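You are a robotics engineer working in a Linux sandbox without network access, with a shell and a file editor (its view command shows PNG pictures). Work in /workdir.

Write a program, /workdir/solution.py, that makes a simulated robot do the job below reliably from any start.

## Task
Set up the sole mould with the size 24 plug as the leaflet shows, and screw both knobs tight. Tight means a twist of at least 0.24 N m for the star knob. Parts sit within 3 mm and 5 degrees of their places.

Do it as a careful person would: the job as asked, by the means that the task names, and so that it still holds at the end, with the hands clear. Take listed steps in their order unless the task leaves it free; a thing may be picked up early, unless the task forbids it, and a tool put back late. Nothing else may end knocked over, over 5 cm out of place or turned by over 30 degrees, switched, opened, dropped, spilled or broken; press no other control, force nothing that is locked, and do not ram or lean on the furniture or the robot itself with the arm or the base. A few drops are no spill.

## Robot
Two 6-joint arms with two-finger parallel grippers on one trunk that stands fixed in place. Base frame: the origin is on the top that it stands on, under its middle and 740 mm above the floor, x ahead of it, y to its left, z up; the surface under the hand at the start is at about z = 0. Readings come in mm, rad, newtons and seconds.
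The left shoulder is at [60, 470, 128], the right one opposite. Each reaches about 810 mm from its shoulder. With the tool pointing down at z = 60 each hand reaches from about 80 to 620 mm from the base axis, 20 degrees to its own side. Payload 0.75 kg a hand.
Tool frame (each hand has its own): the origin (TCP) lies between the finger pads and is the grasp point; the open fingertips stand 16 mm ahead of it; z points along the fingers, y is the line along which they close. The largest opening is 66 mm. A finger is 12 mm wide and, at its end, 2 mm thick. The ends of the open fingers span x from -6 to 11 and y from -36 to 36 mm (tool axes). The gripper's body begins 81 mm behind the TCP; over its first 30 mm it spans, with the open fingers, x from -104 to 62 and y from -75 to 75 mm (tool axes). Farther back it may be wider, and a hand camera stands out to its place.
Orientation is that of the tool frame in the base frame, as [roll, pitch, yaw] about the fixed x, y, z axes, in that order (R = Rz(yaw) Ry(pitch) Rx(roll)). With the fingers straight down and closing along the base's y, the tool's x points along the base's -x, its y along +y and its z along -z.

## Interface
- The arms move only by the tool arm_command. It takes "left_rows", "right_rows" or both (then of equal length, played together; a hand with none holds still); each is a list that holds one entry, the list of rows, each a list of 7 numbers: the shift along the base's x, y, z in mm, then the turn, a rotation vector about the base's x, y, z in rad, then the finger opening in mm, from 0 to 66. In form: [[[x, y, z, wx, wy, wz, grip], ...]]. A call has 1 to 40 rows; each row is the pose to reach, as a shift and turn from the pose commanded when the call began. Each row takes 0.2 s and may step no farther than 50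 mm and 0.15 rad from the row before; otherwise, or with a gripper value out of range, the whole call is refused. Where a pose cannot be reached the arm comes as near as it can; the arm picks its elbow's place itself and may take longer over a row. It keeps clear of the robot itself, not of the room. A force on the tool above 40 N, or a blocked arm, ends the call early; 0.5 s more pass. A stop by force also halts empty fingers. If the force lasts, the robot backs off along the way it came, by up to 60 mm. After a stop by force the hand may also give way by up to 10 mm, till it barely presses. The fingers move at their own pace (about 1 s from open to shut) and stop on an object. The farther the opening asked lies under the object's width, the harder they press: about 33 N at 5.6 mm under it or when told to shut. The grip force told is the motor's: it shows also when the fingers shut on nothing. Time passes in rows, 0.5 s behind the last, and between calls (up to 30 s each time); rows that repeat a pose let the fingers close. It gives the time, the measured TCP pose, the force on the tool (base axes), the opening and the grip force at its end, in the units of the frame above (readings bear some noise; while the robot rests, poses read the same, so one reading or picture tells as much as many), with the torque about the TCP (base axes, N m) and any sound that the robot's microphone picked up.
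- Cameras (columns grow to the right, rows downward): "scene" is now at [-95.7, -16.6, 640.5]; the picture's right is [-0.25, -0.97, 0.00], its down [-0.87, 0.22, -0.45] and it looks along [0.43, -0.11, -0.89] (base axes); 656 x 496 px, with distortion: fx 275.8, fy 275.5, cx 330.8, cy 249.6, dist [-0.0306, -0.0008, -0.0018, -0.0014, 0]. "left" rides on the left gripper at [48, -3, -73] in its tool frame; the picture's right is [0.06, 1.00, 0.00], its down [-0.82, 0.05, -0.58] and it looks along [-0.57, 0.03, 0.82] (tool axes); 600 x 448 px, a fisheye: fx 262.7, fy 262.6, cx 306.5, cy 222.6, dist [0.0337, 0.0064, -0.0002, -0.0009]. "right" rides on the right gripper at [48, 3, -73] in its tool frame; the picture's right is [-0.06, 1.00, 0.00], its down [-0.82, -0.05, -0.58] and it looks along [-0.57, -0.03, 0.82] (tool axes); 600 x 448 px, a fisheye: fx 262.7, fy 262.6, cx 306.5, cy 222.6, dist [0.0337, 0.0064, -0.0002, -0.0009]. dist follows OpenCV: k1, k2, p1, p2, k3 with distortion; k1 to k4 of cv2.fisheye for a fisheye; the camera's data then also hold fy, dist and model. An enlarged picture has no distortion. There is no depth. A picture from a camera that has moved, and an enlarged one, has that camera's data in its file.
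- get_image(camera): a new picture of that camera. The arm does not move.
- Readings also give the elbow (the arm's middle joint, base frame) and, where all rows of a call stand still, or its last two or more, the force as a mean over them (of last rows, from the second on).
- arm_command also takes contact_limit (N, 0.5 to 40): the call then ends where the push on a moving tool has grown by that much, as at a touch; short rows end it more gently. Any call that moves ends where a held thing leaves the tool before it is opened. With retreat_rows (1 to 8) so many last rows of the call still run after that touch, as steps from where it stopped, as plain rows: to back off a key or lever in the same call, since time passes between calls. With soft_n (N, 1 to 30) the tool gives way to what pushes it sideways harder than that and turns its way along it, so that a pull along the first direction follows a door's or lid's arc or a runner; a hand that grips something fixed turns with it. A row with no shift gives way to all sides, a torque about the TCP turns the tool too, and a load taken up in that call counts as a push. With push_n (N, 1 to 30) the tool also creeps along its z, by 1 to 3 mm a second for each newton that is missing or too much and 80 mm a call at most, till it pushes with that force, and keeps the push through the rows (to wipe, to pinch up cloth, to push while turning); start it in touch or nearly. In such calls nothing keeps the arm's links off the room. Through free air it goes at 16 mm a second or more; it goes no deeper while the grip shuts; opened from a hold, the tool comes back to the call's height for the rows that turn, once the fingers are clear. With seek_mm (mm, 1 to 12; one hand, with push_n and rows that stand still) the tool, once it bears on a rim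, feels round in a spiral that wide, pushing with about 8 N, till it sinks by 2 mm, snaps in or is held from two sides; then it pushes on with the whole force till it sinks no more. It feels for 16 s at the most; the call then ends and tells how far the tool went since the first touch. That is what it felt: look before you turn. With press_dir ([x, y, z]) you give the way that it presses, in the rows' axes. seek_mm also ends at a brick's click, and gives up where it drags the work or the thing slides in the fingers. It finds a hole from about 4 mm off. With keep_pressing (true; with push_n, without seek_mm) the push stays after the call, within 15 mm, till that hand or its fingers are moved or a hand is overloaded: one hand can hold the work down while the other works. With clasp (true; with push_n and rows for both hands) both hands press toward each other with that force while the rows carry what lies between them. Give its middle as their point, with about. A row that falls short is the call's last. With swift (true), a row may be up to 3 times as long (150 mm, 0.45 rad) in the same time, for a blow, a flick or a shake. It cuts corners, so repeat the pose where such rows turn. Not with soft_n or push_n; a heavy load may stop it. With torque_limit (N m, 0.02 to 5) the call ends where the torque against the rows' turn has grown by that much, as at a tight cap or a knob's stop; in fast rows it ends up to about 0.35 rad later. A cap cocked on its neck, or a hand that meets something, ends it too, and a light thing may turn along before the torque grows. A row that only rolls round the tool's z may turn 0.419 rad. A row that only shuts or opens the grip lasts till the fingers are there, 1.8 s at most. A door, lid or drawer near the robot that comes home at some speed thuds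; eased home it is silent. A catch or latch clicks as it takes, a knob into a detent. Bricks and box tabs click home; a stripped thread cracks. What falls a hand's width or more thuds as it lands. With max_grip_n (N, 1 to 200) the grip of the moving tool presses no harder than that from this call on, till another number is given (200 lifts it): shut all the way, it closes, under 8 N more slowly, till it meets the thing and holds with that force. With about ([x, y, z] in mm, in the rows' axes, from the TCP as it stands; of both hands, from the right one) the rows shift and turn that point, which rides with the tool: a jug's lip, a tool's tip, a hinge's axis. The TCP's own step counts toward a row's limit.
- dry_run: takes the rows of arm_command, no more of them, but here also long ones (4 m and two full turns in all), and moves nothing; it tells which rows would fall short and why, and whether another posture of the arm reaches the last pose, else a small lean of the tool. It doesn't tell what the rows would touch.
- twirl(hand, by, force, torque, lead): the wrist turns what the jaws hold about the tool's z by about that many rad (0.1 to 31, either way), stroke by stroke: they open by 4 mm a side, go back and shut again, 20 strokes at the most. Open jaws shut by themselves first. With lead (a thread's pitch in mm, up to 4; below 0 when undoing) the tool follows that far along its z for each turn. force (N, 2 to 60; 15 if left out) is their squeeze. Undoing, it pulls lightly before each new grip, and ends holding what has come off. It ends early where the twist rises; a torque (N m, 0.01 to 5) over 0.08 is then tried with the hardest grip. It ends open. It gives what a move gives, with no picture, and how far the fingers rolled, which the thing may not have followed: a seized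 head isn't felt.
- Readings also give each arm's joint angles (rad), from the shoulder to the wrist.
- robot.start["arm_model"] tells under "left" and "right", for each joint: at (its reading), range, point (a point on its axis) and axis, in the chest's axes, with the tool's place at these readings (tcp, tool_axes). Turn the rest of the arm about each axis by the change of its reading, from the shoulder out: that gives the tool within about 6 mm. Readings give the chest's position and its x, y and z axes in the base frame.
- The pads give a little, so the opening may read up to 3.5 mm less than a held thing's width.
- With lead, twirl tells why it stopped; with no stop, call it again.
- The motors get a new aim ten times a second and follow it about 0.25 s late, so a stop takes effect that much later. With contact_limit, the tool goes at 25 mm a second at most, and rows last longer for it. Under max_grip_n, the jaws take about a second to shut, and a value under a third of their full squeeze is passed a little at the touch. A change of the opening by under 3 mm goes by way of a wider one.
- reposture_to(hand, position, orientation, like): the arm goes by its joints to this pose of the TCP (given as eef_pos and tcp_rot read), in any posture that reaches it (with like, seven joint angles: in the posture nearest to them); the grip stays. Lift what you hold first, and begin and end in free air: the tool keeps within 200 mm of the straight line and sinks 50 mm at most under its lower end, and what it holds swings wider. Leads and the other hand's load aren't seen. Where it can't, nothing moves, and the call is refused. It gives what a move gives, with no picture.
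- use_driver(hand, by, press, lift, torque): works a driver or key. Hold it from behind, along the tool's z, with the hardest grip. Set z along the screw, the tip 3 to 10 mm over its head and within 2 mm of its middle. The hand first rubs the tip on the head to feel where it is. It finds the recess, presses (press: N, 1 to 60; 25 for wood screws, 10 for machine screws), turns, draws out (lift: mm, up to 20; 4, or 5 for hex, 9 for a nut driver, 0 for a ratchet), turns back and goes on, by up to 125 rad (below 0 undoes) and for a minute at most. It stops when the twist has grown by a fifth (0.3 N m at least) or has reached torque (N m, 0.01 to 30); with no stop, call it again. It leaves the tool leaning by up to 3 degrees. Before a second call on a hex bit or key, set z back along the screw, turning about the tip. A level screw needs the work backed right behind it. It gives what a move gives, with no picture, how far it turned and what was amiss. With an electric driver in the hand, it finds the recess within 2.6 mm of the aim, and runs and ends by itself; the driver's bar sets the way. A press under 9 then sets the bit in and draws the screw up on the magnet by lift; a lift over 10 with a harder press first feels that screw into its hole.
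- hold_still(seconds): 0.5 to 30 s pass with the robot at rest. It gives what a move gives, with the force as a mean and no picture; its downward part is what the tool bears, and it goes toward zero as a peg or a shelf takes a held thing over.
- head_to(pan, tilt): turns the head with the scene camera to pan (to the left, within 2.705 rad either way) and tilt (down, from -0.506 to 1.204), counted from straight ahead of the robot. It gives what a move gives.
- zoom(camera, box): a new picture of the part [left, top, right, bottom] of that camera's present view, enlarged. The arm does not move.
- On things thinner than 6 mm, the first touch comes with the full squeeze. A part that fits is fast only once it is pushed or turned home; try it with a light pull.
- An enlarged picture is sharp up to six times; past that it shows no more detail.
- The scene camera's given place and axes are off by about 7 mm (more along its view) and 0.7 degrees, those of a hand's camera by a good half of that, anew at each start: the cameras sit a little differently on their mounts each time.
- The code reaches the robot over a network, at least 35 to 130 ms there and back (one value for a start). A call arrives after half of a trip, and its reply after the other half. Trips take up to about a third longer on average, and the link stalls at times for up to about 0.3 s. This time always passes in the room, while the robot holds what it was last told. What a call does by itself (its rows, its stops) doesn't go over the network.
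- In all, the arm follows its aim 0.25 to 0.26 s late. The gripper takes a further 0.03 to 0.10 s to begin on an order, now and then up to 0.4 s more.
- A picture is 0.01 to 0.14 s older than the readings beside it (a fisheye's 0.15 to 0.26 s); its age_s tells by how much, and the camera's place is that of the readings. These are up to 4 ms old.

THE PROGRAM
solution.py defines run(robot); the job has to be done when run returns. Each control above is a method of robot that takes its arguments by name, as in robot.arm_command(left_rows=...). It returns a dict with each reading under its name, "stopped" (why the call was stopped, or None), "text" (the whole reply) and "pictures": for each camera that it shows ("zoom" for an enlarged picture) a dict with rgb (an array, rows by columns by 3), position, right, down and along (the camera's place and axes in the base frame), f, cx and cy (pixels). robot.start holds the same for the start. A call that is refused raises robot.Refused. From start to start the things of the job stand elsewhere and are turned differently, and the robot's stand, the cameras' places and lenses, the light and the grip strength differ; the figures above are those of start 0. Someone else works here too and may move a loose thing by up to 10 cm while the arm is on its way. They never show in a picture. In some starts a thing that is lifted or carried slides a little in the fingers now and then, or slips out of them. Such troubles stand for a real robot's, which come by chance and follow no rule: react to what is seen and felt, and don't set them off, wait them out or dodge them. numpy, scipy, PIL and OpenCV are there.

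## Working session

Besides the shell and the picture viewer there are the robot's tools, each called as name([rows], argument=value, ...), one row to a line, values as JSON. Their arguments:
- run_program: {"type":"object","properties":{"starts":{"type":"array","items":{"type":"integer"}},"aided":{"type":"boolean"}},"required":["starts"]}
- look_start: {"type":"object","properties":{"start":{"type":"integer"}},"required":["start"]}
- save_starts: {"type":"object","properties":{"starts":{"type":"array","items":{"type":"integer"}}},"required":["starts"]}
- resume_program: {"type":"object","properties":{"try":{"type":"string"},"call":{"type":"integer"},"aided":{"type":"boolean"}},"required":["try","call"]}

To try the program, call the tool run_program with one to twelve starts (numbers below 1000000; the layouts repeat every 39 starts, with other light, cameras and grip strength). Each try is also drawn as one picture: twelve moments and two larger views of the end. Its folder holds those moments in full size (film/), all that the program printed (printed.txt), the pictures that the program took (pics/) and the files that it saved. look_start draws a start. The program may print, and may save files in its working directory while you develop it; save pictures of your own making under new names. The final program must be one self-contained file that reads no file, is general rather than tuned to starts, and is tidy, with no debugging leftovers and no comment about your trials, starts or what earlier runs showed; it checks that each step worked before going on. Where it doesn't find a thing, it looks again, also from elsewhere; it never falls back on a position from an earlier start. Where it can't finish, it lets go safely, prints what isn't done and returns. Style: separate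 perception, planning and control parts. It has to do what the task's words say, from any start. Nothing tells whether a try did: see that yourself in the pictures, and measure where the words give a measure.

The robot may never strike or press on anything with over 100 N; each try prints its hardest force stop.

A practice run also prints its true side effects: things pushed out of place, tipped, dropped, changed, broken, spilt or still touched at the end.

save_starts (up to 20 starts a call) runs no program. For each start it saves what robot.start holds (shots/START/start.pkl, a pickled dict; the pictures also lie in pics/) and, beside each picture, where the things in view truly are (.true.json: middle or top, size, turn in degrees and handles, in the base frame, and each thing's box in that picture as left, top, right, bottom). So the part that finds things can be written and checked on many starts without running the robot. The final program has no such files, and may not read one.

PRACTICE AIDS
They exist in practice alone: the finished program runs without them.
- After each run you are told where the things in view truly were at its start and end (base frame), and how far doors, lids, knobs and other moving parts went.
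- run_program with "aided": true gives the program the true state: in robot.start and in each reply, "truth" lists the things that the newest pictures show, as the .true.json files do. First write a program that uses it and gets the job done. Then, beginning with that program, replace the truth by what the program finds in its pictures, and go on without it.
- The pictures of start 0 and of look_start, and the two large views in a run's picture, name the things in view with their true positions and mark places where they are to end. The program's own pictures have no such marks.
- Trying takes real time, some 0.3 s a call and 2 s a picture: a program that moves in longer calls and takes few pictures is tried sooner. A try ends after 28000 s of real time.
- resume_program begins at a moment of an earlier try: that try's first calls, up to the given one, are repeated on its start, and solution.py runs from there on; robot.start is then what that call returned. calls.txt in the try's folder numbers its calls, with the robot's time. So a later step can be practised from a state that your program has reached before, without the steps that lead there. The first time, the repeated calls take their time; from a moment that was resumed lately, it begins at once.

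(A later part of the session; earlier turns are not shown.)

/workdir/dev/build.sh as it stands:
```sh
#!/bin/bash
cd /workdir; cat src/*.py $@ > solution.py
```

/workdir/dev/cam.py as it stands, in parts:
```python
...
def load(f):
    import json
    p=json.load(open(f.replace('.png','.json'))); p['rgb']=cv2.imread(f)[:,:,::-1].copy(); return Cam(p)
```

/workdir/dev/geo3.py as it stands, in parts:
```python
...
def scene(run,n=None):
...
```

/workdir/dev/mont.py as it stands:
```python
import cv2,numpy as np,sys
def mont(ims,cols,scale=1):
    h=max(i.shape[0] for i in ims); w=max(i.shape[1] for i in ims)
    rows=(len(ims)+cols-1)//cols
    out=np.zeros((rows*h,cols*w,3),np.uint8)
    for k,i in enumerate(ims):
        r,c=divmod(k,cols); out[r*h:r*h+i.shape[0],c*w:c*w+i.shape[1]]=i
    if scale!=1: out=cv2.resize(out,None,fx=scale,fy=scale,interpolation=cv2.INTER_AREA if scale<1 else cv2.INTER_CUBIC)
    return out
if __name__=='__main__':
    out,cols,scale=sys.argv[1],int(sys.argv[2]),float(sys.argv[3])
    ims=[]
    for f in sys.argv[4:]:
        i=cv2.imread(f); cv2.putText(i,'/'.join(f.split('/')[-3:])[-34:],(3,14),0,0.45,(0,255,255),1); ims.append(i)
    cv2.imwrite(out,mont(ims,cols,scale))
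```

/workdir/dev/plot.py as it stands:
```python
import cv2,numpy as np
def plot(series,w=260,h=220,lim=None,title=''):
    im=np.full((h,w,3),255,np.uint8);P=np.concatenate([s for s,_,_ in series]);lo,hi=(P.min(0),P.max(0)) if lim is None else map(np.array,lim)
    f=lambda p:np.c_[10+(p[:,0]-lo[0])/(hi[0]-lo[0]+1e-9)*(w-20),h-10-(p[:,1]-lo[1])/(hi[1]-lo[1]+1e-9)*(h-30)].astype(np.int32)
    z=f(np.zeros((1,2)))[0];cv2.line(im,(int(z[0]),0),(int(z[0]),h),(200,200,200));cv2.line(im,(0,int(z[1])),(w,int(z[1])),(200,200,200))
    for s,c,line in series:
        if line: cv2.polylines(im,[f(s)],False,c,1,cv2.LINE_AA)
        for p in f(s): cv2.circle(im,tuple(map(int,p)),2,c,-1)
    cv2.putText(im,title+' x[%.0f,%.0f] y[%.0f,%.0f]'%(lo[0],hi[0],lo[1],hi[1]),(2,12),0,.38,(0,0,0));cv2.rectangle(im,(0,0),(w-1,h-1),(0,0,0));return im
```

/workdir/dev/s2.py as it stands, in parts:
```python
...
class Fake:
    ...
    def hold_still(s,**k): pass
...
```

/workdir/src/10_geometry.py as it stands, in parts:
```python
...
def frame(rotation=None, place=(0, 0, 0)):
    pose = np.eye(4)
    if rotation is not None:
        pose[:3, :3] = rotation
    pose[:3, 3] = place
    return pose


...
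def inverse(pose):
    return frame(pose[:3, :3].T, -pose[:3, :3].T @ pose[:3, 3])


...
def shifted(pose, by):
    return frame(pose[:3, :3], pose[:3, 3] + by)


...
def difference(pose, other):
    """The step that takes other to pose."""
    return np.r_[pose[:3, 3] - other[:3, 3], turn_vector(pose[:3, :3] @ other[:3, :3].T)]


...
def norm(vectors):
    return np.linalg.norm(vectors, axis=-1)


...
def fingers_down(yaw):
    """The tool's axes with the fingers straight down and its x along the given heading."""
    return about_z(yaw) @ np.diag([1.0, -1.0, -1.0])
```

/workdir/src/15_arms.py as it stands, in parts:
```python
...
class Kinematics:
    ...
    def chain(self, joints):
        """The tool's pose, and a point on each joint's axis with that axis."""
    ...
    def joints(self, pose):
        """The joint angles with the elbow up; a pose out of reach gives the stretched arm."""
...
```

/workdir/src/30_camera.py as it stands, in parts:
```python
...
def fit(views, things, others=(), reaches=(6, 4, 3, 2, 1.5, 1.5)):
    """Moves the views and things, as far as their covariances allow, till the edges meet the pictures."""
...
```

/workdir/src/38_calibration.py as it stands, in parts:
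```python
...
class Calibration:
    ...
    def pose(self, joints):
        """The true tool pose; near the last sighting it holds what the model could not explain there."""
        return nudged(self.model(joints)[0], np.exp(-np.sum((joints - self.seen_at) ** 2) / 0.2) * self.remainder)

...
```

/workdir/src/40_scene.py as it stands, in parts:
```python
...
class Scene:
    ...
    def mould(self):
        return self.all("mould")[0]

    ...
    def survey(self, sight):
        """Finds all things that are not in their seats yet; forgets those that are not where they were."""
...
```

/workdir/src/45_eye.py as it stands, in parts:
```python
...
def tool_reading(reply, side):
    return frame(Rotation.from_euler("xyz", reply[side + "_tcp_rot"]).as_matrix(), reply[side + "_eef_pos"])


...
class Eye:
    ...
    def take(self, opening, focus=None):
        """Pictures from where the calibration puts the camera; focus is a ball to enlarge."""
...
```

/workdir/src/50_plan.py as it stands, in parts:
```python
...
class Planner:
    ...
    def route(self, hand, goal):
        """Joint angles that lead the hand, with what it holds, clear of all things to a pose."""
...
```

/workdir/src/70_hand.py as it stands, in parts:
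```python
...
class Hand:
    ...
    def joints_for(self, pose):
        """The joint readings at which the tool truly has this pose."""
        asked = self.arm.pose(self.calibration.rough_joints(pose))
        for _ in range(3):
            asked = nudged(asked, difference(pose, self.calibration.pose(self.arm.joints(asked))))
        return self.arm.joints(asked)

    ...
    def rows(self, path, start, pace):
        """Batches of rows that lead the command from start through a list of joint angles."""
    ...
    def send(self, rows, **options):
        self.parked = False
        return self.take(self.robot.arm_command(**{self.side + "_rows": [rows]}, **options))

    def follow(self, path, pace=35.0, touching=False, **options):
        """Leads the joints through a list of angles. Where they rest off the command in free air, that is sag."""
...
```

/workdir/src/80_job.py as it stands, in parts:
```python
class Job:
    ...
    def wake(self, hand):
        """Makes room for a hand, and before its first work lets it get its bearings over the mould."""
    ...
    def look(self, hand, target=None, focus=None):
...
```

```bash
cd /workdir; export OMP_NUM_THREADS=1 OPENBLAS_NUM_THREADS=1; cat > dev/t3b.py <<'E'
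from lib import *
np.set_printoptions(precision=1,suppress=True,linewidth=200)
o=pickle.load(open('runs/015_start11/o.pkl','rb'))
R=[x for x in o if x[:2]==('right',430)];q0=R[0][3]
for x in R:
    print(x[2],(x[3]-q0)*1000,(x[4]-q0)*1000,x[5],(x[6]-x[4])*1000 if len(x)>6 else '')
E
python dev/t3b.py; head -c 2500 runs/015_start11/calls.txt; ls runs/015_start11
```

```text
start [0. 0. 0. 0. 0. 0.] [-2.4  3.7  2.1  1.7  2.3 -4.7] [-0.4  0.   1.6] 
ramp1 [1.5 3.7 1.9 1.5 1.5 1.9] [-1.9  9.3  3.9  3.7  0.2 -4.8] [-1.5 -0.4  0.4] [0. 0. 0. 0. 0. 0.]
ramp1 [3.  7.5 3.7 3.  3.  3.7] [-0.1  9.7  6.9  2.4 -0.4 -2.6] [-0.6  0.1  1.4] [0. 0. 0. 0. 0. 0.]
ramp1 [ 4.5 11.2  5.6  4.5  4.5  5.6] [ 2.5 12.5 10.8  3.2 -1.3  6.6] [ 0.  -0.9  1. ] [0. 0. 0. 0. 0. 0.]
ramp1 [ 6.  15.   7.5  6.   6.   7.5] [ 4.7 20.3  8.   2.2  7.5  7. ] [-1.  -0.9  0.5] [0. 0. 0. 0. 0. 0.]
ramp1 [ 7.5 18.7  9.4  7.5  7.5  9.4] [ 5.3 18.6 15.6  2.8  5.2  7.4] [1.  0.  1.5] [0. 0. 0. 0. 0. 0.]
ramp1 [ 9.  22.5 11.2  9.   9.  11.2] [ 5.1 25.  17.   8.8  6.6  7.1] [-0.9 -1.1  1.2] [0. 0. 0. 0. 0. 0.]
ramp1 [10.5 26.2 13.1 10.5 10.5 13.1] [ 7.5 30.6 17.7  8.4  8.8 11.4] [-1.2 -0.9  0.7] [0. 0. 0. 0. 0. 0.]
ramp1 [12. 30. 15. 12. 12. 15.] [10.7 33.3 17.9  8.7 10.3 13.4] [-0.4 -0.3  0.5] [0. 0. 0. 0. 0. 0.]
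ramp1 [10.5 26.2 13.1 10.5 10.5 13.1] [11.  34.8 19.   9.9 10.4 16.1] [0.1 1.3 0.4] [0. 0. 0. 0. 0. 0.]
ramp1 [ 9.  22.5 11.2  9.   9.  11.2] [ 9.2 34.6 19.3 12.1 10.2 12.7] [0.4 0.1 0.5] [0. 0. 0. 0. 0. 0.]
ramp1 [ 7.5 18.7  9.4  7.5  7.5  9.4] [ 9.9 34.7 19.1  9.9 10.4 15.1] [-0.4 -0.1  1.1] [0. 0. 0. 0. 0. 0.]
ramp1 [ 6.  15.   7.5  6.   6.   7.5] [ 6.8 35.1 18.   9.4  6.7 11.3] [ 0.7 -0.2 -0.2] [0. 0. 0. 0. 0. 0.]
ramp1 [ 4.5 11.2  5.6  4.5  4.5  5.6] [ 7.  34.9 14.6  7.   7.3  4.3] [-1.7 -0.9 -1. ] [0. 0. 0. 0. 0. 0.]
ramp1 [3.  7.5 3.7 3.  3.  3.7] [ 5.  33.8 14.2  2.1  4.3  4.1] [ 1.8  1.4 -1.4] [0. 0. 0. 0. 0. 0.]
ramp1 [1.5 3.7 1.9 1.5 1.5 1.9] [ 3.7 34.3 10.3  2.4  4.7  2.7] [ 0.1  0.1 -2.4] [0. 0. 0. 0. 0. 0.]
ramp1 [0. 0. 0. 0. 0. 0.] [ 1.2 32.5  9.6  1.2  4.4 -1.4] [ 0.4  1.1 -1.3] [0. 0. 0. 0. 0. 0.]
ramp1 [-1.5 -3.7 -1.9 -1.5 -1.5 -1.9] [ 0.1 23.3 11.4  0.8 -3.7 -3.1] [ 2.4  1.4 -1.2] [0. 0. 0. 0. 0. 0.]
ramp1 [-3.  -7.5 -3.7 -3.  -3.  -3.7] [-1.5 21.1  9.7 -2.6 -2.5 -3.5] [ 1.5  0.4 -1.2] [0. 0. 0. 0. 0. 0.]
ramp1 [ -4.5 -11.2  -5.6  -4.5  -4.5  -5.6] [-2.9 20.1  4.9 -3.7 -1.6 -7.5] [ 1.5  0.  -3.4] [0. 0. 0. 0. 0. 0.]
ramp1 [ -6.  -15.   -7.5  -6.   -6.   -7.5] [-3.4 16.8 -0.8 -6.2  0.7 -7.3] [ 2.7  1.4 -1.1] [0. 0. 0. 0. 0. 0.]
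ramp1 [ -7.5 -18.7  -9.4  -7.5  -7.5  -9.4] [ -6.3  11.9  -1.1  -4.9  -1.3 -11.6] [ 2.3  1.7 -1.6] [0. 0. 0. 0. 0. 0.]
ramp1 [ -9.  -22.5 -11.2  -9.   -9.  -11.2] [ -7.3   7.3  -0.8 -11.1  -5.4 -12.7] [ 2.7  1.  -0.6] [0. 0. 0. 0. 0. 0.]
ramp1 [-10.5 -26.2 -13.1 -10.5 -10.5 -13.1] [ -7.1   5.5  -2.6 -11.1  -4.1 -12.5] [ 1.4  0.5 -2.3] [0. 0. 0. 0. 0. 0.]
ramp1 [-12. -30. -15. -12. -12. -15.] [ -8.7  -1.8  -3.4 -11.   -9.5 -14.2] [ 2.3  1.2 -1.1] [0. 0. 0. 0. 0. 0.]
ramp1 [-10.5 -26.2 -13.1 -10.5 -10.5 -13.1] [ -9.3  -1.9  -4.4 -11.   -8.5 -14.8] [ 1.3  1.5 -1.7] [0. 0. 0. 0. 0. 0.]
ramp1 [ -9.  -22.5 -11.2  -9.   -9.  -11.2] [ -9.7  -3.1  -2.9 -10.1 -10.6 -15.5] [2.8 1.  0.1] [0. 0. 0. 0. 0. 0.]
ramp1 [ -7.5 -18.7  -9.4  -7.5  -7.5  -9.4] [ -9.6  -3.5  -2.7 -10.1 -10.4 -13.4] [ 1.1 -0.5  0.1] [0. 0. 0. 0. 0. 0.]
ramp1 [ -6.  -15.   -7.5  -6.   -6.   -7.5] [ -9.7  -2.2  -2.9  -6.3  -5.2 -14.6] [-0.9 -0.3 -0.7] [0. 0. 0. 0. 0. 0.]
ramp1 [ -4.5 -11.2  -5.6  -4.5  -4.5  -5.6] [ -6.1  -3.3   2.6  -5.9  -8.2 -10.1] [-0.4  0.5  1.4] [0. 0. 0. 0. 0. 0.]
ramp1 [-3.  -7.5 -3.7 -3.  -3.  -3.7] [-4.9 -2.8  0.8 -5.  -4.2 -5.1] [-2.4 -1.4  0.6] [0. 0. 0. 0. 0. 0.]
ramp1 [-1.5 -3.7 -1.9 -1.5 -1.5 -1.9] [-1.6  2.6  0.4 -5.4 -1.4 -3.7] [-1.5 -1.4  0.4] [0. 0. 0. 0. 0. 0.]
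ramp1 [0. 0. 0. 0. 0. 0.] [-1.9  4.5  1.6  0.3 -2.  -3.7] [ 0.  -0.1  1.1] [0. 0. 0. 0. 0. 0.]
step1 [-3.3  4.6  0.8 -3.5  3.3  5.3] [-2.9  7.3  2.7  1.8  0.3 -1.2] [-0.3  0.   1.4] [ 0.1  0.5  1.  -1.8 -0.1  2.6]
step1 [ 1.4 -6.8  3.7  2.2 -3.8 -5.9] [-1.2  8.4  4.8 -0.1 -1.5 -2.9] [1.5 0.1 0.6] [ 0.2 -0.5  1.   0.  -0.6  0.2]
step1 [ 1.1  6.7  3.3 -2.8  1.6 14.6] [-0.8  9.8  6.3  0.2  0.1  6.4] [-0.7  0.3  0.4] [ 0.1  0.5  0.4 -0.4  0.1  3.2]
step1 [ -1.7  20.6 -12.6   9.   10.6  -7.1] [-0.9 19.5  5.2  4.6  3.5 -1.2] [-2.4 -1.4 -0.9] [-0.3  2.4 -1.2  1.4  0.5 -0.8]
step1 [-11.7  -1.   -9.5  11.3   9.5  13.8] [-11.8  21.6   1.7  11.9   6.9   5.7] [-0.2  0.2 -1.9] [-0.6 -1.   0.1  0.9 -0.9  0.1]
step1 [ 2.5  0.9 10.   3.7 -6.  13. ] [ 0.1 20.9 12.6  6.5 -3.6 12.1] [3.6 1.  0.1] [ 0.5 -1.   1.8 -1.9 -1.7  1.2]
step1 [-1.4 16.4  0.  -7.6 -4.9  2.2] [ 0.8 21.4 10.7 -1.5 -5.6  3.4] [-2.2 -1.8  0.9] [ 0.1  1.4 -2.1 -1.9  2.1 -1.3]
step1 [ -8.6 -29.2  -2.    6.3   2.7  -5.3] [-3.6 -2.8 10.5  3.1 -2.3 -4.3] [ 1.8  0.6 -0.9] [-1.1 -1.  -0.3 -0.   1.3 -0.1]
step1 [ 5.2 -0.9 15.   6.6  7.9 -7.2] [ 3.1  4.6 11.9  6.3  8.1 -3.6] [0.1 0.1 0.7] [ 0.4 -0.3  3.6  0.5 -2.  -1.8]
step1 [ -8.3 -18.   -2.    0.3  -7.3   8.4] [-4.7  4.6 12.  -0.3 -1.8  9.6] [-1.9 -0.1 -2.3] [ 0.4 -1.5 -1.  -1.5 -1.5  1.9]
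step4 [  8.8 -11.    0.2   2.3   5.3 -10.6] [ 6.3  3.3  9.8 -2.   0.  -6.8] [-0.3  0.2 -0.9] [ 1.2 -0.3  0.1  0.   0.2  1.1]
step4 [-5.3 13.8  2.   9.6 -1.3 -2.8] [-1.2 18.5  9.5  7.8  0.6 -5.6] [-1.3 -0.9  1.4] [ 0.1  0.1  0.6 -1.  -3.3  0.4]
step4 [ -4.6 -16.1   4.5  -5.6   8.7  -6.9] [-3.5 13.5  9.4  0.2  4.5 -5.4] [ 5.3  1.9 -1.4] [-0.1 -1.  -0.3 -0.   1.3 -0.1]
step4 [  4.2   4.1   3.9   9.5  -7.9 -10.5] [ 1.1 11.5  9.4  6.5 -8.3 -9.7] [-2.7 -1.3 -0.3] [ 0.5  0.9 -0.7  0.   2.   0.5]
step4 [ -9.1 -25.4   1.   -8.    7.4 -14.3] [ -7.9   3.6   8.7  -3.    2.6 -16.7] [ 3.3  2.  -0.9] [-0.4 -0.7 -0.3 -0.   1.  -0.4]
step4 [-3.  -1.6 -8.5 -3.5 -6.7 -6.5] [-5.   1.2  8.  -4.4 -5.  -5.3] [-2.7 -2.  -0.5] [ 0.1  1.8 -2.8  0.   0.9  0.1]
step4 [10.2 -5.  -3.4  2.7  3.9  4.8] [ 7.2  2.9  5.7 -0.6 -2.8  5.6] [-0.7 -0.3 -0.2] [ 0.1  0.6 -0.5  2.4  2.1 -0.6]
step4 [-10.    4.9   7.1   7.1   2.1 -11.1] [ -4.9   7.4  12.8   6.1  -0.1 -10.5] [-1.9 -0.9  0.9] [-1.2  0.4  0.4  1.  -0.4  0.5]
step4 [-10.  -10.6  12.8  -0.7   9.5  -1.2] [-9.1  9.2 18.4  1.7  6.  -4.6] [ 2.   0.4 -1.3] [ 0.3 -0.8  0.9 -0.9 -0.5  2.6]
step4 [ 6.1 -0.9  6.3 -4.4  9.4 -7. ] [ 3.2  8.8 17.7 -2.9  7.2 -2.8] [0.7 0.1 0.5] [ 0.1  0.5 -0.5  0.  -0.1  0.1]
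1 4.4 s arm_command
2 5.4 s reposture_to
3 6.3 s arm_command
4 7.1 s arm_command
5 8.0 s arm_command
6 8.8 s arm_command
7 9.6 s arm_command
8 10.6 s arm_command
9 11.4 s arm_command
10 12.3 s arm_command
11 13.1 s arm_command
12 14.0 s arm_command
13 14.8 s arm_command
14 15.7 s arm_command
15 16.5 s arm_command
16 17.5 s arm_command
17 18.4 s arm_command
18 19.2 s arm_command
19 20.0 s arm_command
20 20.9 s arm_command
21 21.8 s arm_command
22 22.6 s arm_command
23 23.4 s arm_command
24 24.2 s arm_command
25 25.2 s arm_command
26 26.0 s arm_command
27 26.9 s arm_command
28 27.8 s arm_command
29 28.6 s arm_command
30 29.6 s arm_command
31 30.6 s arm_command
32 31.4 s arm_command
33 32.4 s arm_command
34 33.2 s arm_command
35 34.2 s arm_command
36 35.8 s hold_still
37 36.7 s arm_command
38 38.3 s hold_still
39 39.1 s arm_command
40 40.8 s hold_still
41 41.6 s arm_command
42 43.3 s hold_still
43 44.1 s arm_command
44 45.7 s hold_still
45 46.6 s arm_command
46 48.2 s hold_still
47 49.0 s arm_command
48 50.6 s hold_still
49 51.6 s arm_command
50 53.3 s hold_still
51 54.1 s arm_command
52 55.7 s hold_still
53 56.6 s arm_command
54 58.3 s hold_still
55 59.7 s arm_command
56 61.4 s hold_still
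57 62.8 s arm_command
58 64.4 s hold_still
59 65.9 s arm_command
60 67.5 s hold_still
61 68.9 s arm_command
62 70.6 s hold_still
63 72.0 s arm_command
64 73.6 s hold_still
65 75.1 s arm_command
66 76.7 s hold_still
67 78.2 s arm_command
68 79.8 s hold_still
69 81.2 s arm_command
70 82.8 s hold_still
71 84.3 s arm_command
72 85.9 s hold_still
73 87.3 s arm_command
74 89.0 s hold_still
75 92.2 s arm_command
76 93.2 s reposture_to
77 94.0 s arm_command
78 94.8 s arm_command
79 95.7 s arm_command
80 96.5 s arm_command
81 97.4 s arm_command
82 98.2 s arm_command
83 99.2 s arm_command
84 100.0 s arm_command
85 100.8 s arm_command
86 101.7 s arm_command
87 102.5 s arm_command
88 103.3 s arm_command
89 104.2 s arm_command
90 105.0 s arm_command
91 105.8 s arm_command
92 106.7 s arm_command
93 107.5 s arm_command
94 108.4 s arm_command
95 109.2 s arm_command
96 110.1 s arm_command
97 110.9 s arm_command
98 111.7 s arm_command
99 112.6 s arm_command
100 113.4 s arm_command
101 114.3 s arm_command
102 115.1 s arm_command
103 116.0 s arm_command
104 116.8 s arm_command
105 117.7 s arm_command
106 118.5 s arm_command
107 119.4 s arm_command
108 120.2 s arm_command
109 121.1 s arm_command
110 122.7 s hold_still
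111 123.5 s arm_command
112 125.1 s hold_still
113 126.0 s arm_command
114 12calls.txt
film
film.png
o.pkl
pics
printed.txt
solution.py
```

```bash
cd /workdir; cat > dev/t4.py <<'E'
import pickle
def run(robot):
    j=Job(robot);j.survey();rng=np.random.default_rng(0);out=[]
    h=j.hands[1];side=h.side;j.wake(h)
    B=frame(fingers_down(np.pi*1.1),j.scene.mould.place+[0,0,75])
    h.follow(j.planner.route(h,shifted(B,[0,0,30])));j.look(h)
    q0=h.joints_for(B);B=h.arm.pose(q0)
    r=h.take(robot.reposture_to(hand=side,position=list(map(float,B[:3,3])),orientation=list(map(float,Rotation.from_matrix(B[:3,:3]).as_euler('xyz')))))
    print(r['text'],list(r),list(r['pictures']))
    j.look(h)
    C=B;A=np.array([.008,.024,.010,.008,.008,.010])
    seq=[('ramp',A*k/8,1) for k in list(range(1,9))+list(range(7,-9,-1))+list(range(-7,9))]
    seq+=[('step',A*rng.uniform(-1,1,6),n) for n in (1,4) for k in range(8)]
    prev=q0
    for t in j.scene.things: t.cov=np.zeros((6,6))
    for tag,d,n in seq:
        q=q0+d;rows=[[*map(float,difference(h.arm.pose(prev+(q-prev)*(k+1)/n),C)),66.] for k in range(n)]
        r=h.send(rows+rows[-1:]);C=h.arm.pose(q);prev=q
        s=h.eye.take(66);s.cov=np.diag(np.square([3,3,3,.02,.02,.02]));fit([s],j.scene.things,reaches=(4,3,2,1.5,1.5,1.5))
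        true=s.pose@inverse(h.eye.mount)
        r2=robot.hold_still(seconds=.5)
        out.append((tag+str(n),q,h.joints,np.delete(r[side+'_joint angles'],2),s.joints,h.joints_for(true),np.delete(r2[side+'_joint angles'],2),h.arm.joints(tool_reading(r2,side)),true,h.arm.chain(q)))
    print(r['text'],list(r['pictures']))
    pickle.dump(out,open('o.pkl','wb'))
E
dev/build.sh dev/t4.py; cat runs/014_start11/printed.txt | grep -v settle | tail -75
```

```text
down [-1.5  0.1 -0.   0.1 -0.1 -0.3] F [-1.8  2.9  6. ] lead [-7. 20. -1.  4. -8.  5.]
  held 0.83 [ 0.  -0.  -0.1 -0.2  0.  -0.1]
seen [ 0.1  0.8 -0.  -0.1  0.1 -0.1] F [-1.8  2.9  6. ] lead [-7. 20. -1.  4. -8.  5.]
RESULT [ 0.   0.7 -0.   0.   0.  -0.1]
MOVE toe left 0.005314401731471717 0 True
  ROUTE tight -29.0
  home_in 1 [-0.4  1.4  2.6 -0.7  0.1  0.6]
  home_in 3 [ 0.4  0.   1.2  0.  -0.2 -0.1]
  home_in 2 [-0.1 -0.1  0.4 -0.   0.2  0.1]
  home_in 1 [-0.2  0.3 -0.2  0.   0.1  0.1]
  gripped 61.2 61.5 27.9
  held 0.92 [-1.   0.   0.2 -0.1 -0.  -0.9]
  held 0.9 [ 0.1 -0.1  0.  -0.3  0.   0.2]
  home_in 2 [-0.1 -1.1  7.4 -0.6 -0.2 -0.3]
  held 0.92 [ 0.2  0.1 -0.2  0.2  0.2 -0.1]
  home_in 5 [ 0.9 -0.9  3.  -0.5 -0.2  0. ]
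  held 0.93 [ 0.  -0.  -0.  -0.   0.1  0. ]
  home_in 3 [-0.   0.5 -0.7  0.1 -0.1  0.1]
before [ 0.  -0.5 10.5 -0.1  0.1 -0.1] F [ 2.2 -4.1 -3.8] lead [ -3. -15.   6.  -2.  -2.   3.]
down [ 0.9  0.4  0.5 -0.5 -0.2 -0. ] F [ 0.1 -0.5  2.4] lead [-1. 22. -7. -3. 10.  6.]
down [ 0.9  0.3  0.4 -0.3 -0.1 -0. ] F [-2.3  7.1  1.5] lead [ 3. 21. -9. -4.  4.  7.]
  held 0.91 [ 0.   0.   0.2 -0.3  0.3  0. ]
seen [ 0.   1.6  0.3  0.  -0.5 -0. ] F [-2.3  7.1  1.5] lead [ 3. 21. -9. -4.  4.  7.]
RESULT [-0.2  2.2 -0.   0.  -0.  -0.2]
MOVE waist left 0.05595325469970703 0 True
  home_in 1 [-1.   1.8 -0.6  0.3 -0.6  0.5]
  home_in 3 [ 0.  -0.9  1.8 -0.1  0.1  0.1]
  home_in 1 [ 0.3 -0.9  0.3 -0.  -0.   0.1]
  home_in 5 [-0.1  0.1 -1.1 -0.2 -0.  -0. ]
  gripped 51.3 52.0 27.3
  held 0.8 [-1.   0.3  1.5  0.4 -0.3  0.2]
  held 0.87 [-2.1 -0.   0.3 -0.2  1.7 -2.4]
  home_in 2 [ 0.4 -0.7  5.5 -0.4 -0.2  0. ]
  held 0.95 [ 0.   0.  -0.1  0.   0.1  0.1]
  home_in 5 [ 0.2 -0.2  2.2 -0.  -0.2  0. ]
  held 0.96 [-0.1 -0.   0.1  0.  -0.  -0. ]
  home_in 4 [-0.4  0.2  1.3 -0.  -0.1 -0.2]
before [ 0.4 -0.2 16.4  0.   0.1  0.2] F [ 1.8 -1.2 -2.8] lead [ -1. -16.   1.   0.  -2.   3.]
down [ 1.9 -1.5  6.1 -0.4 -0.2  0.6] F [-0.9  1.2 13.9] lead [  2.  20.  17.  -1. -14.  -4.]
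down [ 1.8 -1.6  6.1 -0.5 -0.2  0.6] F [-1.   2.2 14.2] lead [  5.  23.  19.  -4. -18. -12.]
  held 0.96 [ -5.5   0.   -2.4   0.  -24.6   0.1]
seen [  0.9  -5.5   8.6 -25.    0.1   0.2] F [-1.   2.2 14.2] lead [  5.  23.  19.  -4. -18. -12.]
RESULT [0. 0. 0. 0. 0. 0.]
MOVE plug left 0.2868603515625 0.15 True
  home_in 2 [ 2.  -0.8  1.5 -0.1 -0.3  0.4]
  home_in 1 [ 1.2 -0.7 -0.  -0.1 -0.2  0.2]
  home_in 1 [-0.4  0.  -0.  -0.   0.   0.1]
  home_in 1 [-0.4 -0.5 -0.1 -0.1  0.1  0.1]
  gripped 16.5 17.8 27.8
  held 0.99 [ 1.1 -0.2 -0.3  0.2  0.6  0. ]
  held 0.98 [ 0.4  0.  -0.5  0.4 -0.   0.1]
  home_in 1 [-2.  -0.3 -1.3  0.1 -0.4  0.3]
  held 0.98 [-0.   0.1  0.1 -0.4  0.3 -0.1]
  home_in 5 [-0.9  0.8 -3.7  0.4  0.3 -0.1]
  held 0.96 [-0.3 -0.2  0.2  0.3 -0.7  0. ]
Traceback (most recent call last):
  File "solution.py", line 1473, in run
    j.wake(m.hand);j.pick(m);j.seat(m)
                             ~~~~~~^^^
  File "solution.py", line 1451, in seat
    hand.home_in(shifted(goal, (rim + 2) * UP), 0.6, 1.5, tries=8, about=hand.held.pose)
    ~~~~~~~~~~~~^^^^^^^^^^^^^^^^^^^^^^^^^^^^^^^^^^^^^^^^^^^^^^^^^^^^^^^^^^^^^^^^^^^^^^^^
  File "solution.py", line 1370, in home_in
    self.go(pose @ inverse(about))
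    ~~~~~~~^^^^^^^^^^^^^^^^^^^^^^^
  File "solution.py", line 1361, in go
    self.follow(path, pace, **options)
    ~~~~~~~~~~~^^^^^^^^^^^^^^^^^^^^^^^
  File "solution.py", line 1348, in follow
    raise Setback(f"the {self.side} arm was stopped: {stopped}")
<run_path>.Setback: the left arm was stopped: stopped in row 2 (left hand): the force on the tool passed its limit at 41 N (the readings are from after the stop); the commanded pose is now the measured one
```

run_program(starts=[11], aided=true)

```text
start 11: the program ran to its end; ended at 184 s after 203 calls; force stops 0; side effects: none; picture: runs/016_start11/film.png
truly, at the start (base frame, mm): heel insert middle [402.0, 225.0, 8.0], turned 45.0 degrees; waist insert middle [171.0, 2.0, 8.0], turned -136.0 degrees; toe insert middle [213.0, 229.0, 8.0], turned -121.0 degrees; size plug middle [99.0, 28.0, 8.0], turned -67.0 degrees; ring plate middle [356.0, 448.0, 7.0], turned -29.0 degrees; top plate middle [403.0, -266.0, 22.0], turned -1.0 degrees; star knob middle [115.0, -196.0, 14.0], turned -35.0 degrees; star knob middle [279.0, -148.0, 14.0], turned -96.0 degrees; sealed wax tin middle [595.0, -370.0, 30.0], turned -78.0 degrees; size plug middle [260.0, -310.0, 8.0], turned -90.0 degrees; size plug middle [205.0, -280.0, 8.0], turned -90.0 degrees
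truly, at the end (base frame, mm): heel insert middle [402.0, 225.0, 8.0], turned 45.0 degrees; waist insert middle [171.0, 2.0, 8.0], turned -136.0 degrees; toe insert middle [213.0, 229.0, 8.0], turned -121.0 degrees; size plug middle [99.0, 28.0, 8.0], turned -67.0 degrees; ring plate middle [356.0, 448.0, 7.0], turned -29.0 degrees; top plate middle [403.0, -266.0, 22.0], turned -1.0 degrees; star knob middle [115.0, -196.0, 14.0], turned -35.0 degrees; star knob middle [279.0, -148.0, 14.0], turned -96.0 degrees; mould leaflet middle [584.0, 30.0, 133.0], turned -90.0 degrees; size plug middle [205.0, -280.0, 8.0], turned -90.0 degrees; size plug middle [260.0, -310.0, 8.0], turned -90.0 degrees
 (0.97, -90)}
tin 0.8 [0.67]
mount right 0.96 [-1.5 -0.3  1.3]
  settle 1 [-8.6  5.8  2.8  2.5  2.8 -5.8] top 0.82/115 mould 0.80/361 heel 0.96/51 waist 0.91/111 knob 0.95/72 plug 0.92/33
  settle 1 [ 0.3  0.6 -0.2  0.1 -0.2  0. ] top 0.81/153 mould 0.84/382 waist 0.73/48 knob 0.96/64 knob 0.95/56
  settle 1 [-0.2 -1.  -0.2 -0.1  0.1 -0. ] mould 0.72/326 toe 0.95/69 waist 0.89/74 knob 0.96/36
  settle 1 [-1.5  0.8 -0.2  0.1  0.  -0. ] top 0.93/74 mould 0.74/420 toe 0.97/39 knob 0.93/36
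time_s: 42.7
left_eef_pos: [287.2, 499.8, 301.9]
left_tcp_rot: [-3.138, 0.004, 3.14]
left_force: [1.0, 0.5, 0.3]
left_wrist_torque: [0.02, 0.02, 0.02]
left_gripper_width: 66.0
left_gripper_force: 0.1
left_joint angles: [-0.134, -0.401, 0.0, 1.721, 0.005, 1.819, -0.136]
left_elbow: [-2.1, 461.9, 428.2]
right_eef_pos: [317.7, 27.5, 52.2]
right_tcp_rot: [-3.048, -0.007, -2.737]
right_force: [4.1, 9.6, 0.4]
right_wrist_torque: [-0.11, -0.01, 0.01]
right_gripper_width: 66.0
right_gripper_force: 0.0
right_joint angles: [1.117, 0.915, 0.0, 0.702, -0.066, 1.593, 0.712]
right_elbow: [179.7, -223.8, 264.1]
chest position: [0.1, -0.1, 128.0]
chest axes: [[1.0, 0.0, 0.0], [0.0, 1.0, 0.0], [0.0, 0.0, 1.0]]
head pan, tilt: [0.002, 1.0] ['stopped', 'text', 'time_s', 'left_eef_pos', 'left_tcp_rot', 'left_force', 'left_wrist_torque', 'left_gripper_width', 'left_gripper_force', 'left_joint angles', 'left_elbow', 'right_eef_pos', 'right_tcp_rot', 'right_force', 'right_wrist_torque', 'right_gripper_width', 'right_gripper_force', 'right_joint angles', 'right_elbow', 'chest position', 'chest axes', 'head pan, tilt', 'truth', 'pictures'] []
  settle 1 [-0.   0.6  0.7  0.  -0.2 -0.2] top 0.92/23 mould 0.76/326
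time_s: 182.8
left_eef_pos: [286.7, 500.4, 302.1]
left_tcp_rot: [-3.137, 0.009, 3.141]
left_force: [0.2, -0.3, 0.9]
left_wrist_torque: [-0.01, 0.02, 0.0]
left_gripper_width: 66.0
left_gripper_force: 0.0
left_joint angles: [-0.138, -0.405, 0.0, 1.724, 0.007, 1.815, -0.136]
left_elbow: [-3.0, 461.1, 426.9]
right_eef_pos: [314.4, 28.3, 52.0]
right_tcp_rot: [-3.054, -0.005, -2.739]
right_force: [0.0, 1.0, 0.2]
right_wrist_torque: [-0.11, 0.01, -0.01]
right_gripper_width: 66.0
right_gripper_force: 0.1
right_joint angles: [1.121, 0.901, 0.0, 0.726, -0.061, 1.578, 0.719]
right_elbow: [178.0, -225.0, 268.0]
right joints allow a turn about the tool's z of: [2.269, -3.665]
chest position: [0.1, -0.1, 128.0]
chest axes: [[1.0, 0.0, 0.0], [0.0, 1.0, 0.0], [0.0, 0.0, 1.0]]
head pan, tilt: [0.002, 1.0] []
```

```bash
cd /workdir; export OMP_NUM_THREADS=1 OPENBLAS_NUM_THREADS=1; cat > dev/t4a.py <<'E'
from lib import *
from plot import plot
np.set_printoptions(precision=1,suppress=True,linewidth=220)
o=pickle.load(open(sys.argv[1]+'/o.pkl','rb'));q0=o[7][1]-np.array([.008,.024,.010,.008,.008,.010])
A=np.array([x[1:8] for x in o]);A=(A-q0)*1000
names='cmd eefIK jointrd camIK vision joint2 eef2'.split()
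for i in range(1,7):
    for k in range(i+1,7): print(names[i],names[k],(A[:,i]-A[:,k]).std(0))
ims=[]
for i in (1,2,3,4):
    for j in range(6):
        ims.append(plot([(A[:40][:,[0,i],j],(0,0,0),1),(A[40:48][:,[0,i],j],(0,0,255),0),(A[48:][:,[0,i],j],(255,0,0),0)],title=f'{names[i]} {j+1}'))
cv2.imwrite('tmp/m.png',mont(ims,6))
E
python dev/t4a.py runs/016_start11
```

```text
eefIK jointrd [0.6 1.2 1.9 0.7 1.5 0.8]
eefIK camIK [0.4 1.3 2.5 0.6 1.6 0.7]
eefIK vision [0.3 1.3 2.8 0.7 2.  0.9]
eefIK joint2 [0.6 1.4 1.9 0.8 1.7 1. ]
eefIK eef2 [0.4 1.3 2.  0.7 1.7 0.6]
jointrd camIK [0.5 1.1 1.9 0.6 1.2 0.5]
jointrd vision [0.5 0.9 1.9 0.7 1.4 1. ]
jointrd joint2 [0.4 1.  1.1 0.5 1.2 0.6]
jointrd eef2 [0.5 1.3 2.1 0.8 1.7 0.9]
camIK vision [0.2 1.2 2.7 0.4 1.8 0.8]
camIK joint2 [0.5 1.2 1.8 0.6 1.2 0.7]
camIK eef2 [0.3 1.3 2.4 0.6 1.6 0.7]
vision joint2 [0.6 1.  2.2 0.7 1.9 1.2]
vision eef2 [0.4 1.4 3.1 0.7 2.3 1.1]
joint2 eef2 [0.5 1.2 2.  0.8 1.6 0.8]
```

View /workdir/tmp/m.png

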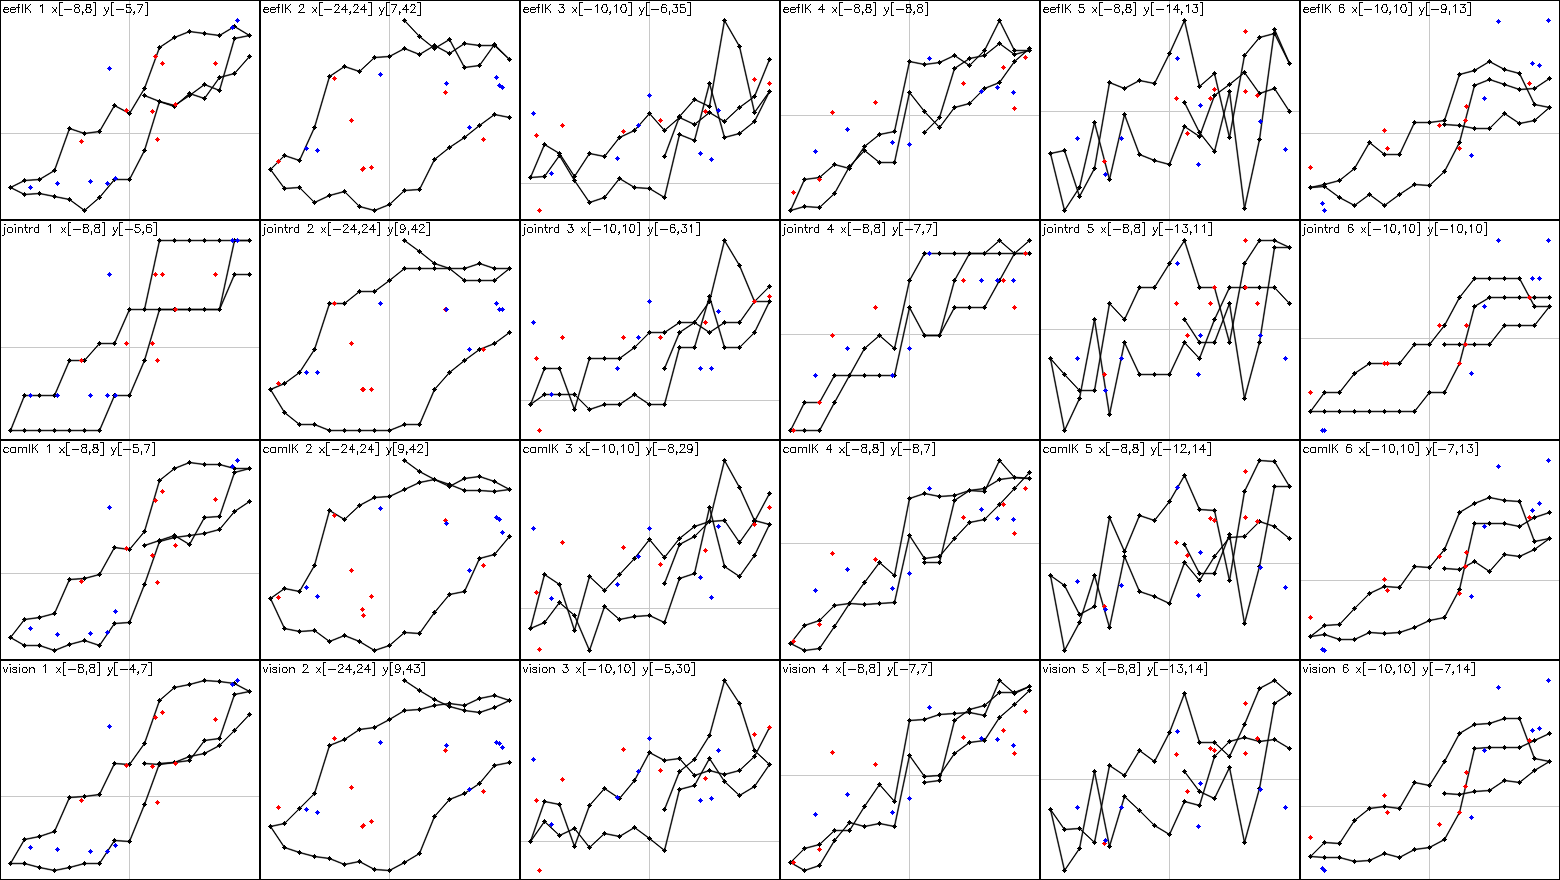

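```bash
cd /workdir; export OMP_NUM_THREADS=1 OPENBLAS_NUM_THREADS=1; cat > dev/t4b.py <<'E'
from lib import *
np.set_printoptions(precision=1,suppress=True,linewidth=220)
o=pickle.load(open(sys.argv[1]+'/o.pkl','rb'))
arm=Kinematics(pickle.load(open('shots/11/start.pkl','rb')),'right')
prev=None
for x in o:
    C=x[9][0];d=difference(arm.pose(x[3]),C)*[1,1,1,1000,1000,1000]
    w=lambda q:norm(arm.chain(q)[1][3]-arm.shoulder)
    print(x[0],C[:3,3],'row',(difference(C,prev)[:3]).round(2) if prev is not None else '','q-c',(x[3]-x[1])*1000,'rad %.2f'%(w(x[3])-w(x[1])),d)
    prev=C
E
python dev/t4b.py runs/016_start11
```

```text
ramp1 [318.9  29.9  71.1] row  q-c [ 1.2 38.9  5.1 -1.   0.3 -1.9] rad -0.39 [ -2.1  -3.2 -23.3 -40.3  18.7   3.1]
ramp1 [318.   29.7  69. ] row [-1.  -0.2 -2.1] q-c [ 0.2 33.9 10.8 -2.  -3.7 -3.1] rad -0.85 [ -1.5  -3.6 -22.2 -37.9  16.4   3.6]
ramp1 [317.   29.4  67. ] row [-1.  -0.2 -2.1] q-c [-0.8 28.9 11.6  1.  -4.7 -4.4] rad -0.91 [ -1.3  -3.3 -19.6 -31.9  16.9   3.8]
ramp1 [316.   29.2  64.9] row [-1.  -0.2 -2. ] q-c [-1.8 24.9 14.3  2.  -0.7 -5.6] rad -1.13 [ -1.5  -4.5 -18.1 -33.9  19.1   3.7]
ramp1 [315.1  28.9  62.8] row [-1.  -0.2 -2. ] q-c [ -2.8  19.9  25.1   1.  -13.7  -4.9] rad -2.00 [ -0.6  -4.4 -18.5 -27.8  15.    2.8]
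ramp1 [314.1  28.7  60.8] row [-1.  -0.2 -2. ] q-c [-3.8 16.9 18.8 -0.  -7.7 -6.1] rad -1.50 [  0.2  -4.4 -14.9 -25.4  12.8   2.7]
ramp1 [313.1  28.4  58.8] row [-1.  -0.3 -2. ] q-c [-0.8 13.9 10.6 -1.   3.3 -7.4] rad -0.84 [ -1.1  -3.9 -10.7 -25.6  11.8   6.4]
ramp1 [312.2  28.2  56.7] row [-1.  -0.3 -2. ] q-c [-1.8 12.9  9.3 -2.   2.3 -6.6] rad -0.74 [ -0.2  -3.7  -9.8 -23.1   9.5   4.8]
ramp1 [313.1  28.4  58.8] row [1.  0.3 2. ] q-c [-0.8 15.9  4.6 -1.   4.3 -5.4] rad -0.36 [ -0.7  -3.  -10.1 -22.9  10.3   4.3]
ramp1 [314.1  28.7  60.8] row [1.  0.3 2. ] q-c [ 0.2 19.9  2.8  1.   5.3 -1.1] rad -0.22 [ -1.6  -2.7 -11.9 -24.8  13.2   0.9]
ramp1 [315.1  28.9  62.8] row [1.  0.2 2. ] q-c [ 1.2 21.9  4.1  1.   3.3  0.1] rad -0.32 [ -2.1  -2.4 -13.4 -25.9  13.6   0.8]
ramp1 [316.   29.2  64.9] row [1.  0.2 2. ] q-c [ 2.2 24.9 15.3  2.  -5.7  1.4] rad -1.21 [ -3.2  -2.8 -18.4 -30.2  16.7   1.1]
ramp1 [317.   29.4  67. ] row [1.  0.2 2. ] q-c [ 3.2 27.9  6.6  3.   2.3  2.6] rad -0.51 [ -3.8  -2.3 -17.5 -31.7  18.5   0.3]
ramp1 [318.   29.7  69. ] row [1.  0.2 2.1] q-c [ 4.2 30.9  7.8  4.   3.3  1.9] rad -0.61 [ -4.7  -2.6 -19.6 -36.   21.8   2. ]
ramp1 [318.9  29.9  71.1] row [1.  0.2 2.1] q-c [ 1.2 33.9 -1.9  5.  10.3  0.1] rad 0.15 [ -3.2  -2.8 -18.4 -35.8  23.    0.3]
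ramp1 [319.9  30.1  73.1] row [0.9 0.2 2.1] q-c [ 2.2 34.9 -0.7  4.   8.3 -0.6] rad 0.05 [ -3.5  -2.5 -19.4 -36.5  22.3   2.2]
ramp1 [320.8  30.3  75.2] row [0.9 0.2 2.1] q-c [ 1.2 35.9  2.6 -0.   6.3  0.6] rad -0.20 [ -2.4  -3.3 -20.9 -40.2  19.7   0.1]
ramp1 [321.8  30.5  77.3] row [0.9 0.2 2.1] q-c [ 2.2 38.9  1.8  2.   7.3 -0.1] rad -0.14 [ -3.3  -3.1 -22.4 -42.2  23.    1.8]
ramp1 [322.7  30.7  79.4] row [0.9 0.2 2.1] q-c [ 2.2 39.9  3.1  2.   4.3  1.1] rad -0.24 [ -3.2  -2.7 -23.4 -41.5  22.6   0.7]
ramp1 [323.7  30.8  81.4] row [0.9 0.2 2.1] q-c [ 3.2 42.9  3.3  1.   7.3  2.4] rad -0.25 [ -3.8  -3.3 -25.2 -47.4  24.4   0.3]
ramp1 [324.6  31.   83.5] row [0.9 0.2 2.1] q-c [ 2.2 37.9  7.6  2.  -2.7  2.6] rad -0.58 [ -2.8  -2.  -23.7 -37.3  20.7  -0.3]
ramp1 [325.5  31.2  85.6] row [0.9 0.2 2.1] q-c [ 3.2 36.9  8.8  1.  -1.7  1.9] rad -0.68 [ -3.3  -2.1 -23.5 -38.9  20.4   1.4]
ramp1 [326.5  31.3  87.7] row [0.9 0.1 2.1] q-c [ 4.2 37.9 10.1  2.   1.3  3.1] rad -0.77 [ -4.4  -2.5 -24.5 -43.1  23.6   1. ]
ramp1 [327.4  31.5  89.8] row [0.9 0.1 2.1] q-c [ 3.2 39.9  9.3  1.   4.3  2.4] rad -0.71 [ -3.9  -3.3 -25.4 -47.3  24.7   0.5]
ramp1 [326.5  31.3  87.7] row [-0.9 -0.1 -2.1] q-c [ 2.2 32.9 15.1 -0.  -5.7  1.1] rad -1.16 [ -2.7  -2.6 -23.2 -37.8  18.8   1.5]
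ramp1 [325.5  31.2  85.6] row [-0.9 -0.1 -2.1] q-c [ 1.2 27.9 13.8 -1.  -2.7 -0.1] rad -1.06 [ -2.1  -3.1 -19.9 -35.4  16.5   1.5]
ramp1 [324.6  31.   83.5] row [-0.9 -0.2 -2.1] q-c [ 0.2 24.9  4.6 -0.   6.3 -1.4] rad -0.35 [ -1.6  -3.1 -15.4 -32.1  16.    1.1]
ramp1 [323.7  30.8  81.4] row [-0.9 -0.2 -2.1] q-c [-0.8 20.9 13.3  1.  -6.7 -2.6] rad -1.03 [ -0.9  -2.4 -15.8 -24.4  13.2   2.3]
ramp1 [322.7  30.7  79.4] row [-0.9 -0.2 -2.1] q-c [-1.8 17.9 12.1 -0.   1.3 -3.9] rad -0.94 [ -0.7  -3.8 -13.7 -28.2  14.1   2. ]
ramp1 [321.8  30.5  77.3] row [-0.9 -0.2 -2.1] q-c [-2.8 14.9 10.8 -1.  -3.7 -5.1] rad -0.84 [  0.6  -2.9 -11.6 -20.5   9.1   2.6]
ramp1 [320.8  30.3  75.2] row [-0.9 -0.2 -2.1] q-c [-1.8 11.9 11.6 -2.  -4.7 -6.4] rad -0.90 [  0.3  -2.5 -10.1 -18.    6.8   4.9]
ramp1 [319.9  30.1  73.1] row [-0.9 -0.2 -2.1] q-c [-2.8  8.9 13.3  2.  -5.7 -5.6] rad -1.04 [  0.1  -2.5  -9.  -14.2   9.4   3.1]
ramp1 [318.9  29.9  71.1] row [-0.9 -0.2 -2.1] q-c [-1.8  6.9 12.1 -1.  -2.7 -6.9] rad -0.94 [  0.   -2.7  -7.4 -15.4   6.7   5.2]
ramp1 [318.   29.7  69. ] row [-1.  -0.2 -2.1] q-c [ 0.2  3.9 12.8 -2.  -5.7 -5.1] rad -1.01 [ -0.5  -1.7  -6.  -11.    3.4   5.7]
ramp1 [317.   29.4  67. ] row [-1.  -0.2 -2.1] q-c [-0.8  6.9 11.6 -1.  -1.7 -0.4] rad -0.91 [ -0.5  -2.6  -7.3 -15.5   6.5  -0.3]
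ramp1 [316.   29.2  64.9] row [-1.  -0.2 -2. ] q-c [-1.8  6.9  8.3 -2.   1.3 -0.6] rad -0.65 [  0.2  -2.8  -6.3 -15.8   5.5  -1.2]
ramp1 [315.1  28.9  62.8] row [-1.  -0.2 -2. ] q-c [-2.8  5.9  9.1 -3.   0.3 -1.9] rad -0.71 [  0.9  -3.1  -5.9 -15.1   4.1  -0.8]
ramp1 [314.1  28.7  60.8] row [-1.  -0.2 -2. ] q-c [-3.8  4.9  7.8 -2.  -0.7 -3.1] rad -0.62 [  1.4  -2.8  -5.  -11.8   3.7  -0.6]
ramp1 [313.1  28.4  58.8] row [-1.  -0.3 -2. ] q-c [-2.8  2.9 10.6 -1.  -1.7 -4.4] rad -0.84 [  0.7  -2.7  -4.7 -11.1   4.6   1.7]
ramp1 [312.2  28.2  56.7] row [-1.  -0.3 -2. ] q-c [-3.8  1.9 12.3 -1.  -4.7 -5.6] rad -0.98 [ 1.3 -2.7 -4.7 -9.1  3.7  2.1]
step1 [320.8  31.2  82.2] row [ 8.6  3.1 25.5] q-c [ 2.  42.   3.5  0.7  6.2 -3.9] rad -0.27 [ -3.1  -3.4 -24.6 -46.4  23.5   5.4]
step1 [317.   29.5  66.6] row [ -3.8  -1.7 -15.6] q-c [ 2.5 18.9 11.5 -5.   0.2  4.3] rad -0.89 [ -2.   -3.2 -13.8 -29.5   8.6  -1.7]
step1 [317.5  30.2  84.5] row [ 0.5  0.7 17.8] q-c [-1.5 39.3 10.7  5.2 -2.5  0.6] rad -0.84 [ -1.9  -3.4 -25.3 -40.5  25.3  -2. ]
step1 [323.2  30.1  78.1] row [ 5.7 -0.1 -6.3] q-c [ 2.4 19.6 17.8  1.   0.5 -3.6] rad -1.37 [ -3.5  -3.7 -16.3 -33.8  17.9   5.9]
step1 [316.6  29.2  73.3] row [-6.7 -0.9 -4.8] q-c [-2.6 21.5 10.4 -1.7  2.3 -1.6] rad -0.82 [ -0.1  -4.4 -15.  -31.5  13.6  -1.1]
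step1 [318.5  32.7  78.3] row [1.9 3.5 5. ] q-c [-0.8 21.3 19.6  0.5  2.9  1.2] rad -1.52 [ -2.2  -5.4 -17.7 -39.1  19.5  -2.2]
step1 [319.   27.   60.1] row [  0.5  -5.7 -18.1] q-c [ 0.4  4.2 10.6  4.3 -1.9  1. ] rad -0.84 [-1.9 -1.5 -5.5 -9.8  9.5 -0.6]
step1 [318.8  32.6  78.1] row [-0.2  5.6 17.9] q-c [-1.3 31.7 14.5 -2.2 -1.4 -5.1] rad -1.13 [ -1.   -4.7 -22.1 -41.5  18.    3.9]
step4 [322.4  25.   62.6] row [  3.7  -7.6 -15.5] q-c [ 3.9  7.  11.6  3.2 -6.8 -0.8] rad -0.91 [-3.2 -0.1 -7.4 -9.2  8.2  5. ]
step4 [321.2  31.5  82.8] row [-1.3  6.5 20.3] q-c [-0.2 35.7 13.3 -0.7 -3.4 -0.6] rad -1.04 [ -1.6  -3.8 -24.1 -41.3  19.6   0.7]
step4 [321.7  32.5  83.7] row [0.6 1.  0.9] q-c [-1.3 33.4  9.5  4.7 -0.5 -7. ] rad -0.73 [ -1.8  -3.2 -21.7 -36.3  23.3   5.7]
step4 [322.9  27.3  62.1] row [  1.2  -5.2 -21.6] q-c [ 2.   9.7  9.   3.3 -2.8 -2.2] rad -0.70 [ -2.5  -1.   -8.1 -12.9  10.2   4.2]
step4 [319.8  28.2  60.9] row [-3.1  0.9 -1.2] q-c [-1.8  8.1 19.3 -1.8 -7.7  0.5] rad -1.52 [ -0.2  -3.5 -10.2 -18.5   7.1  -1.7]
step4 [315.8  31.   72.7] row [-4.   2.8 11.8] q-c [-1.  32.9  1.2 -1.   7.8  4.7] rad -0.09 [ -1.   -3.9 -18.7 -37.9  16.9  -6.1]
step4 [319.2  30.1  65.4] row [ 3.4 -0.9 -7.3] q-c [ 5.6 18.7  2.1 -2.9  2.4 -1.2] rad -0.16 [ -3.2  -0.8 -11.1 -22.2   7.6   6.7]
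step4 [315.   31.5  63.3] row [-4.2  1.5 -2.1] q-c [ -0.6   7.5  25.   -1.8 -11.4  -2.8] rad -1.94 [ -0.9  -3.5 -11.5 -19.9   7.8   2.9]
```

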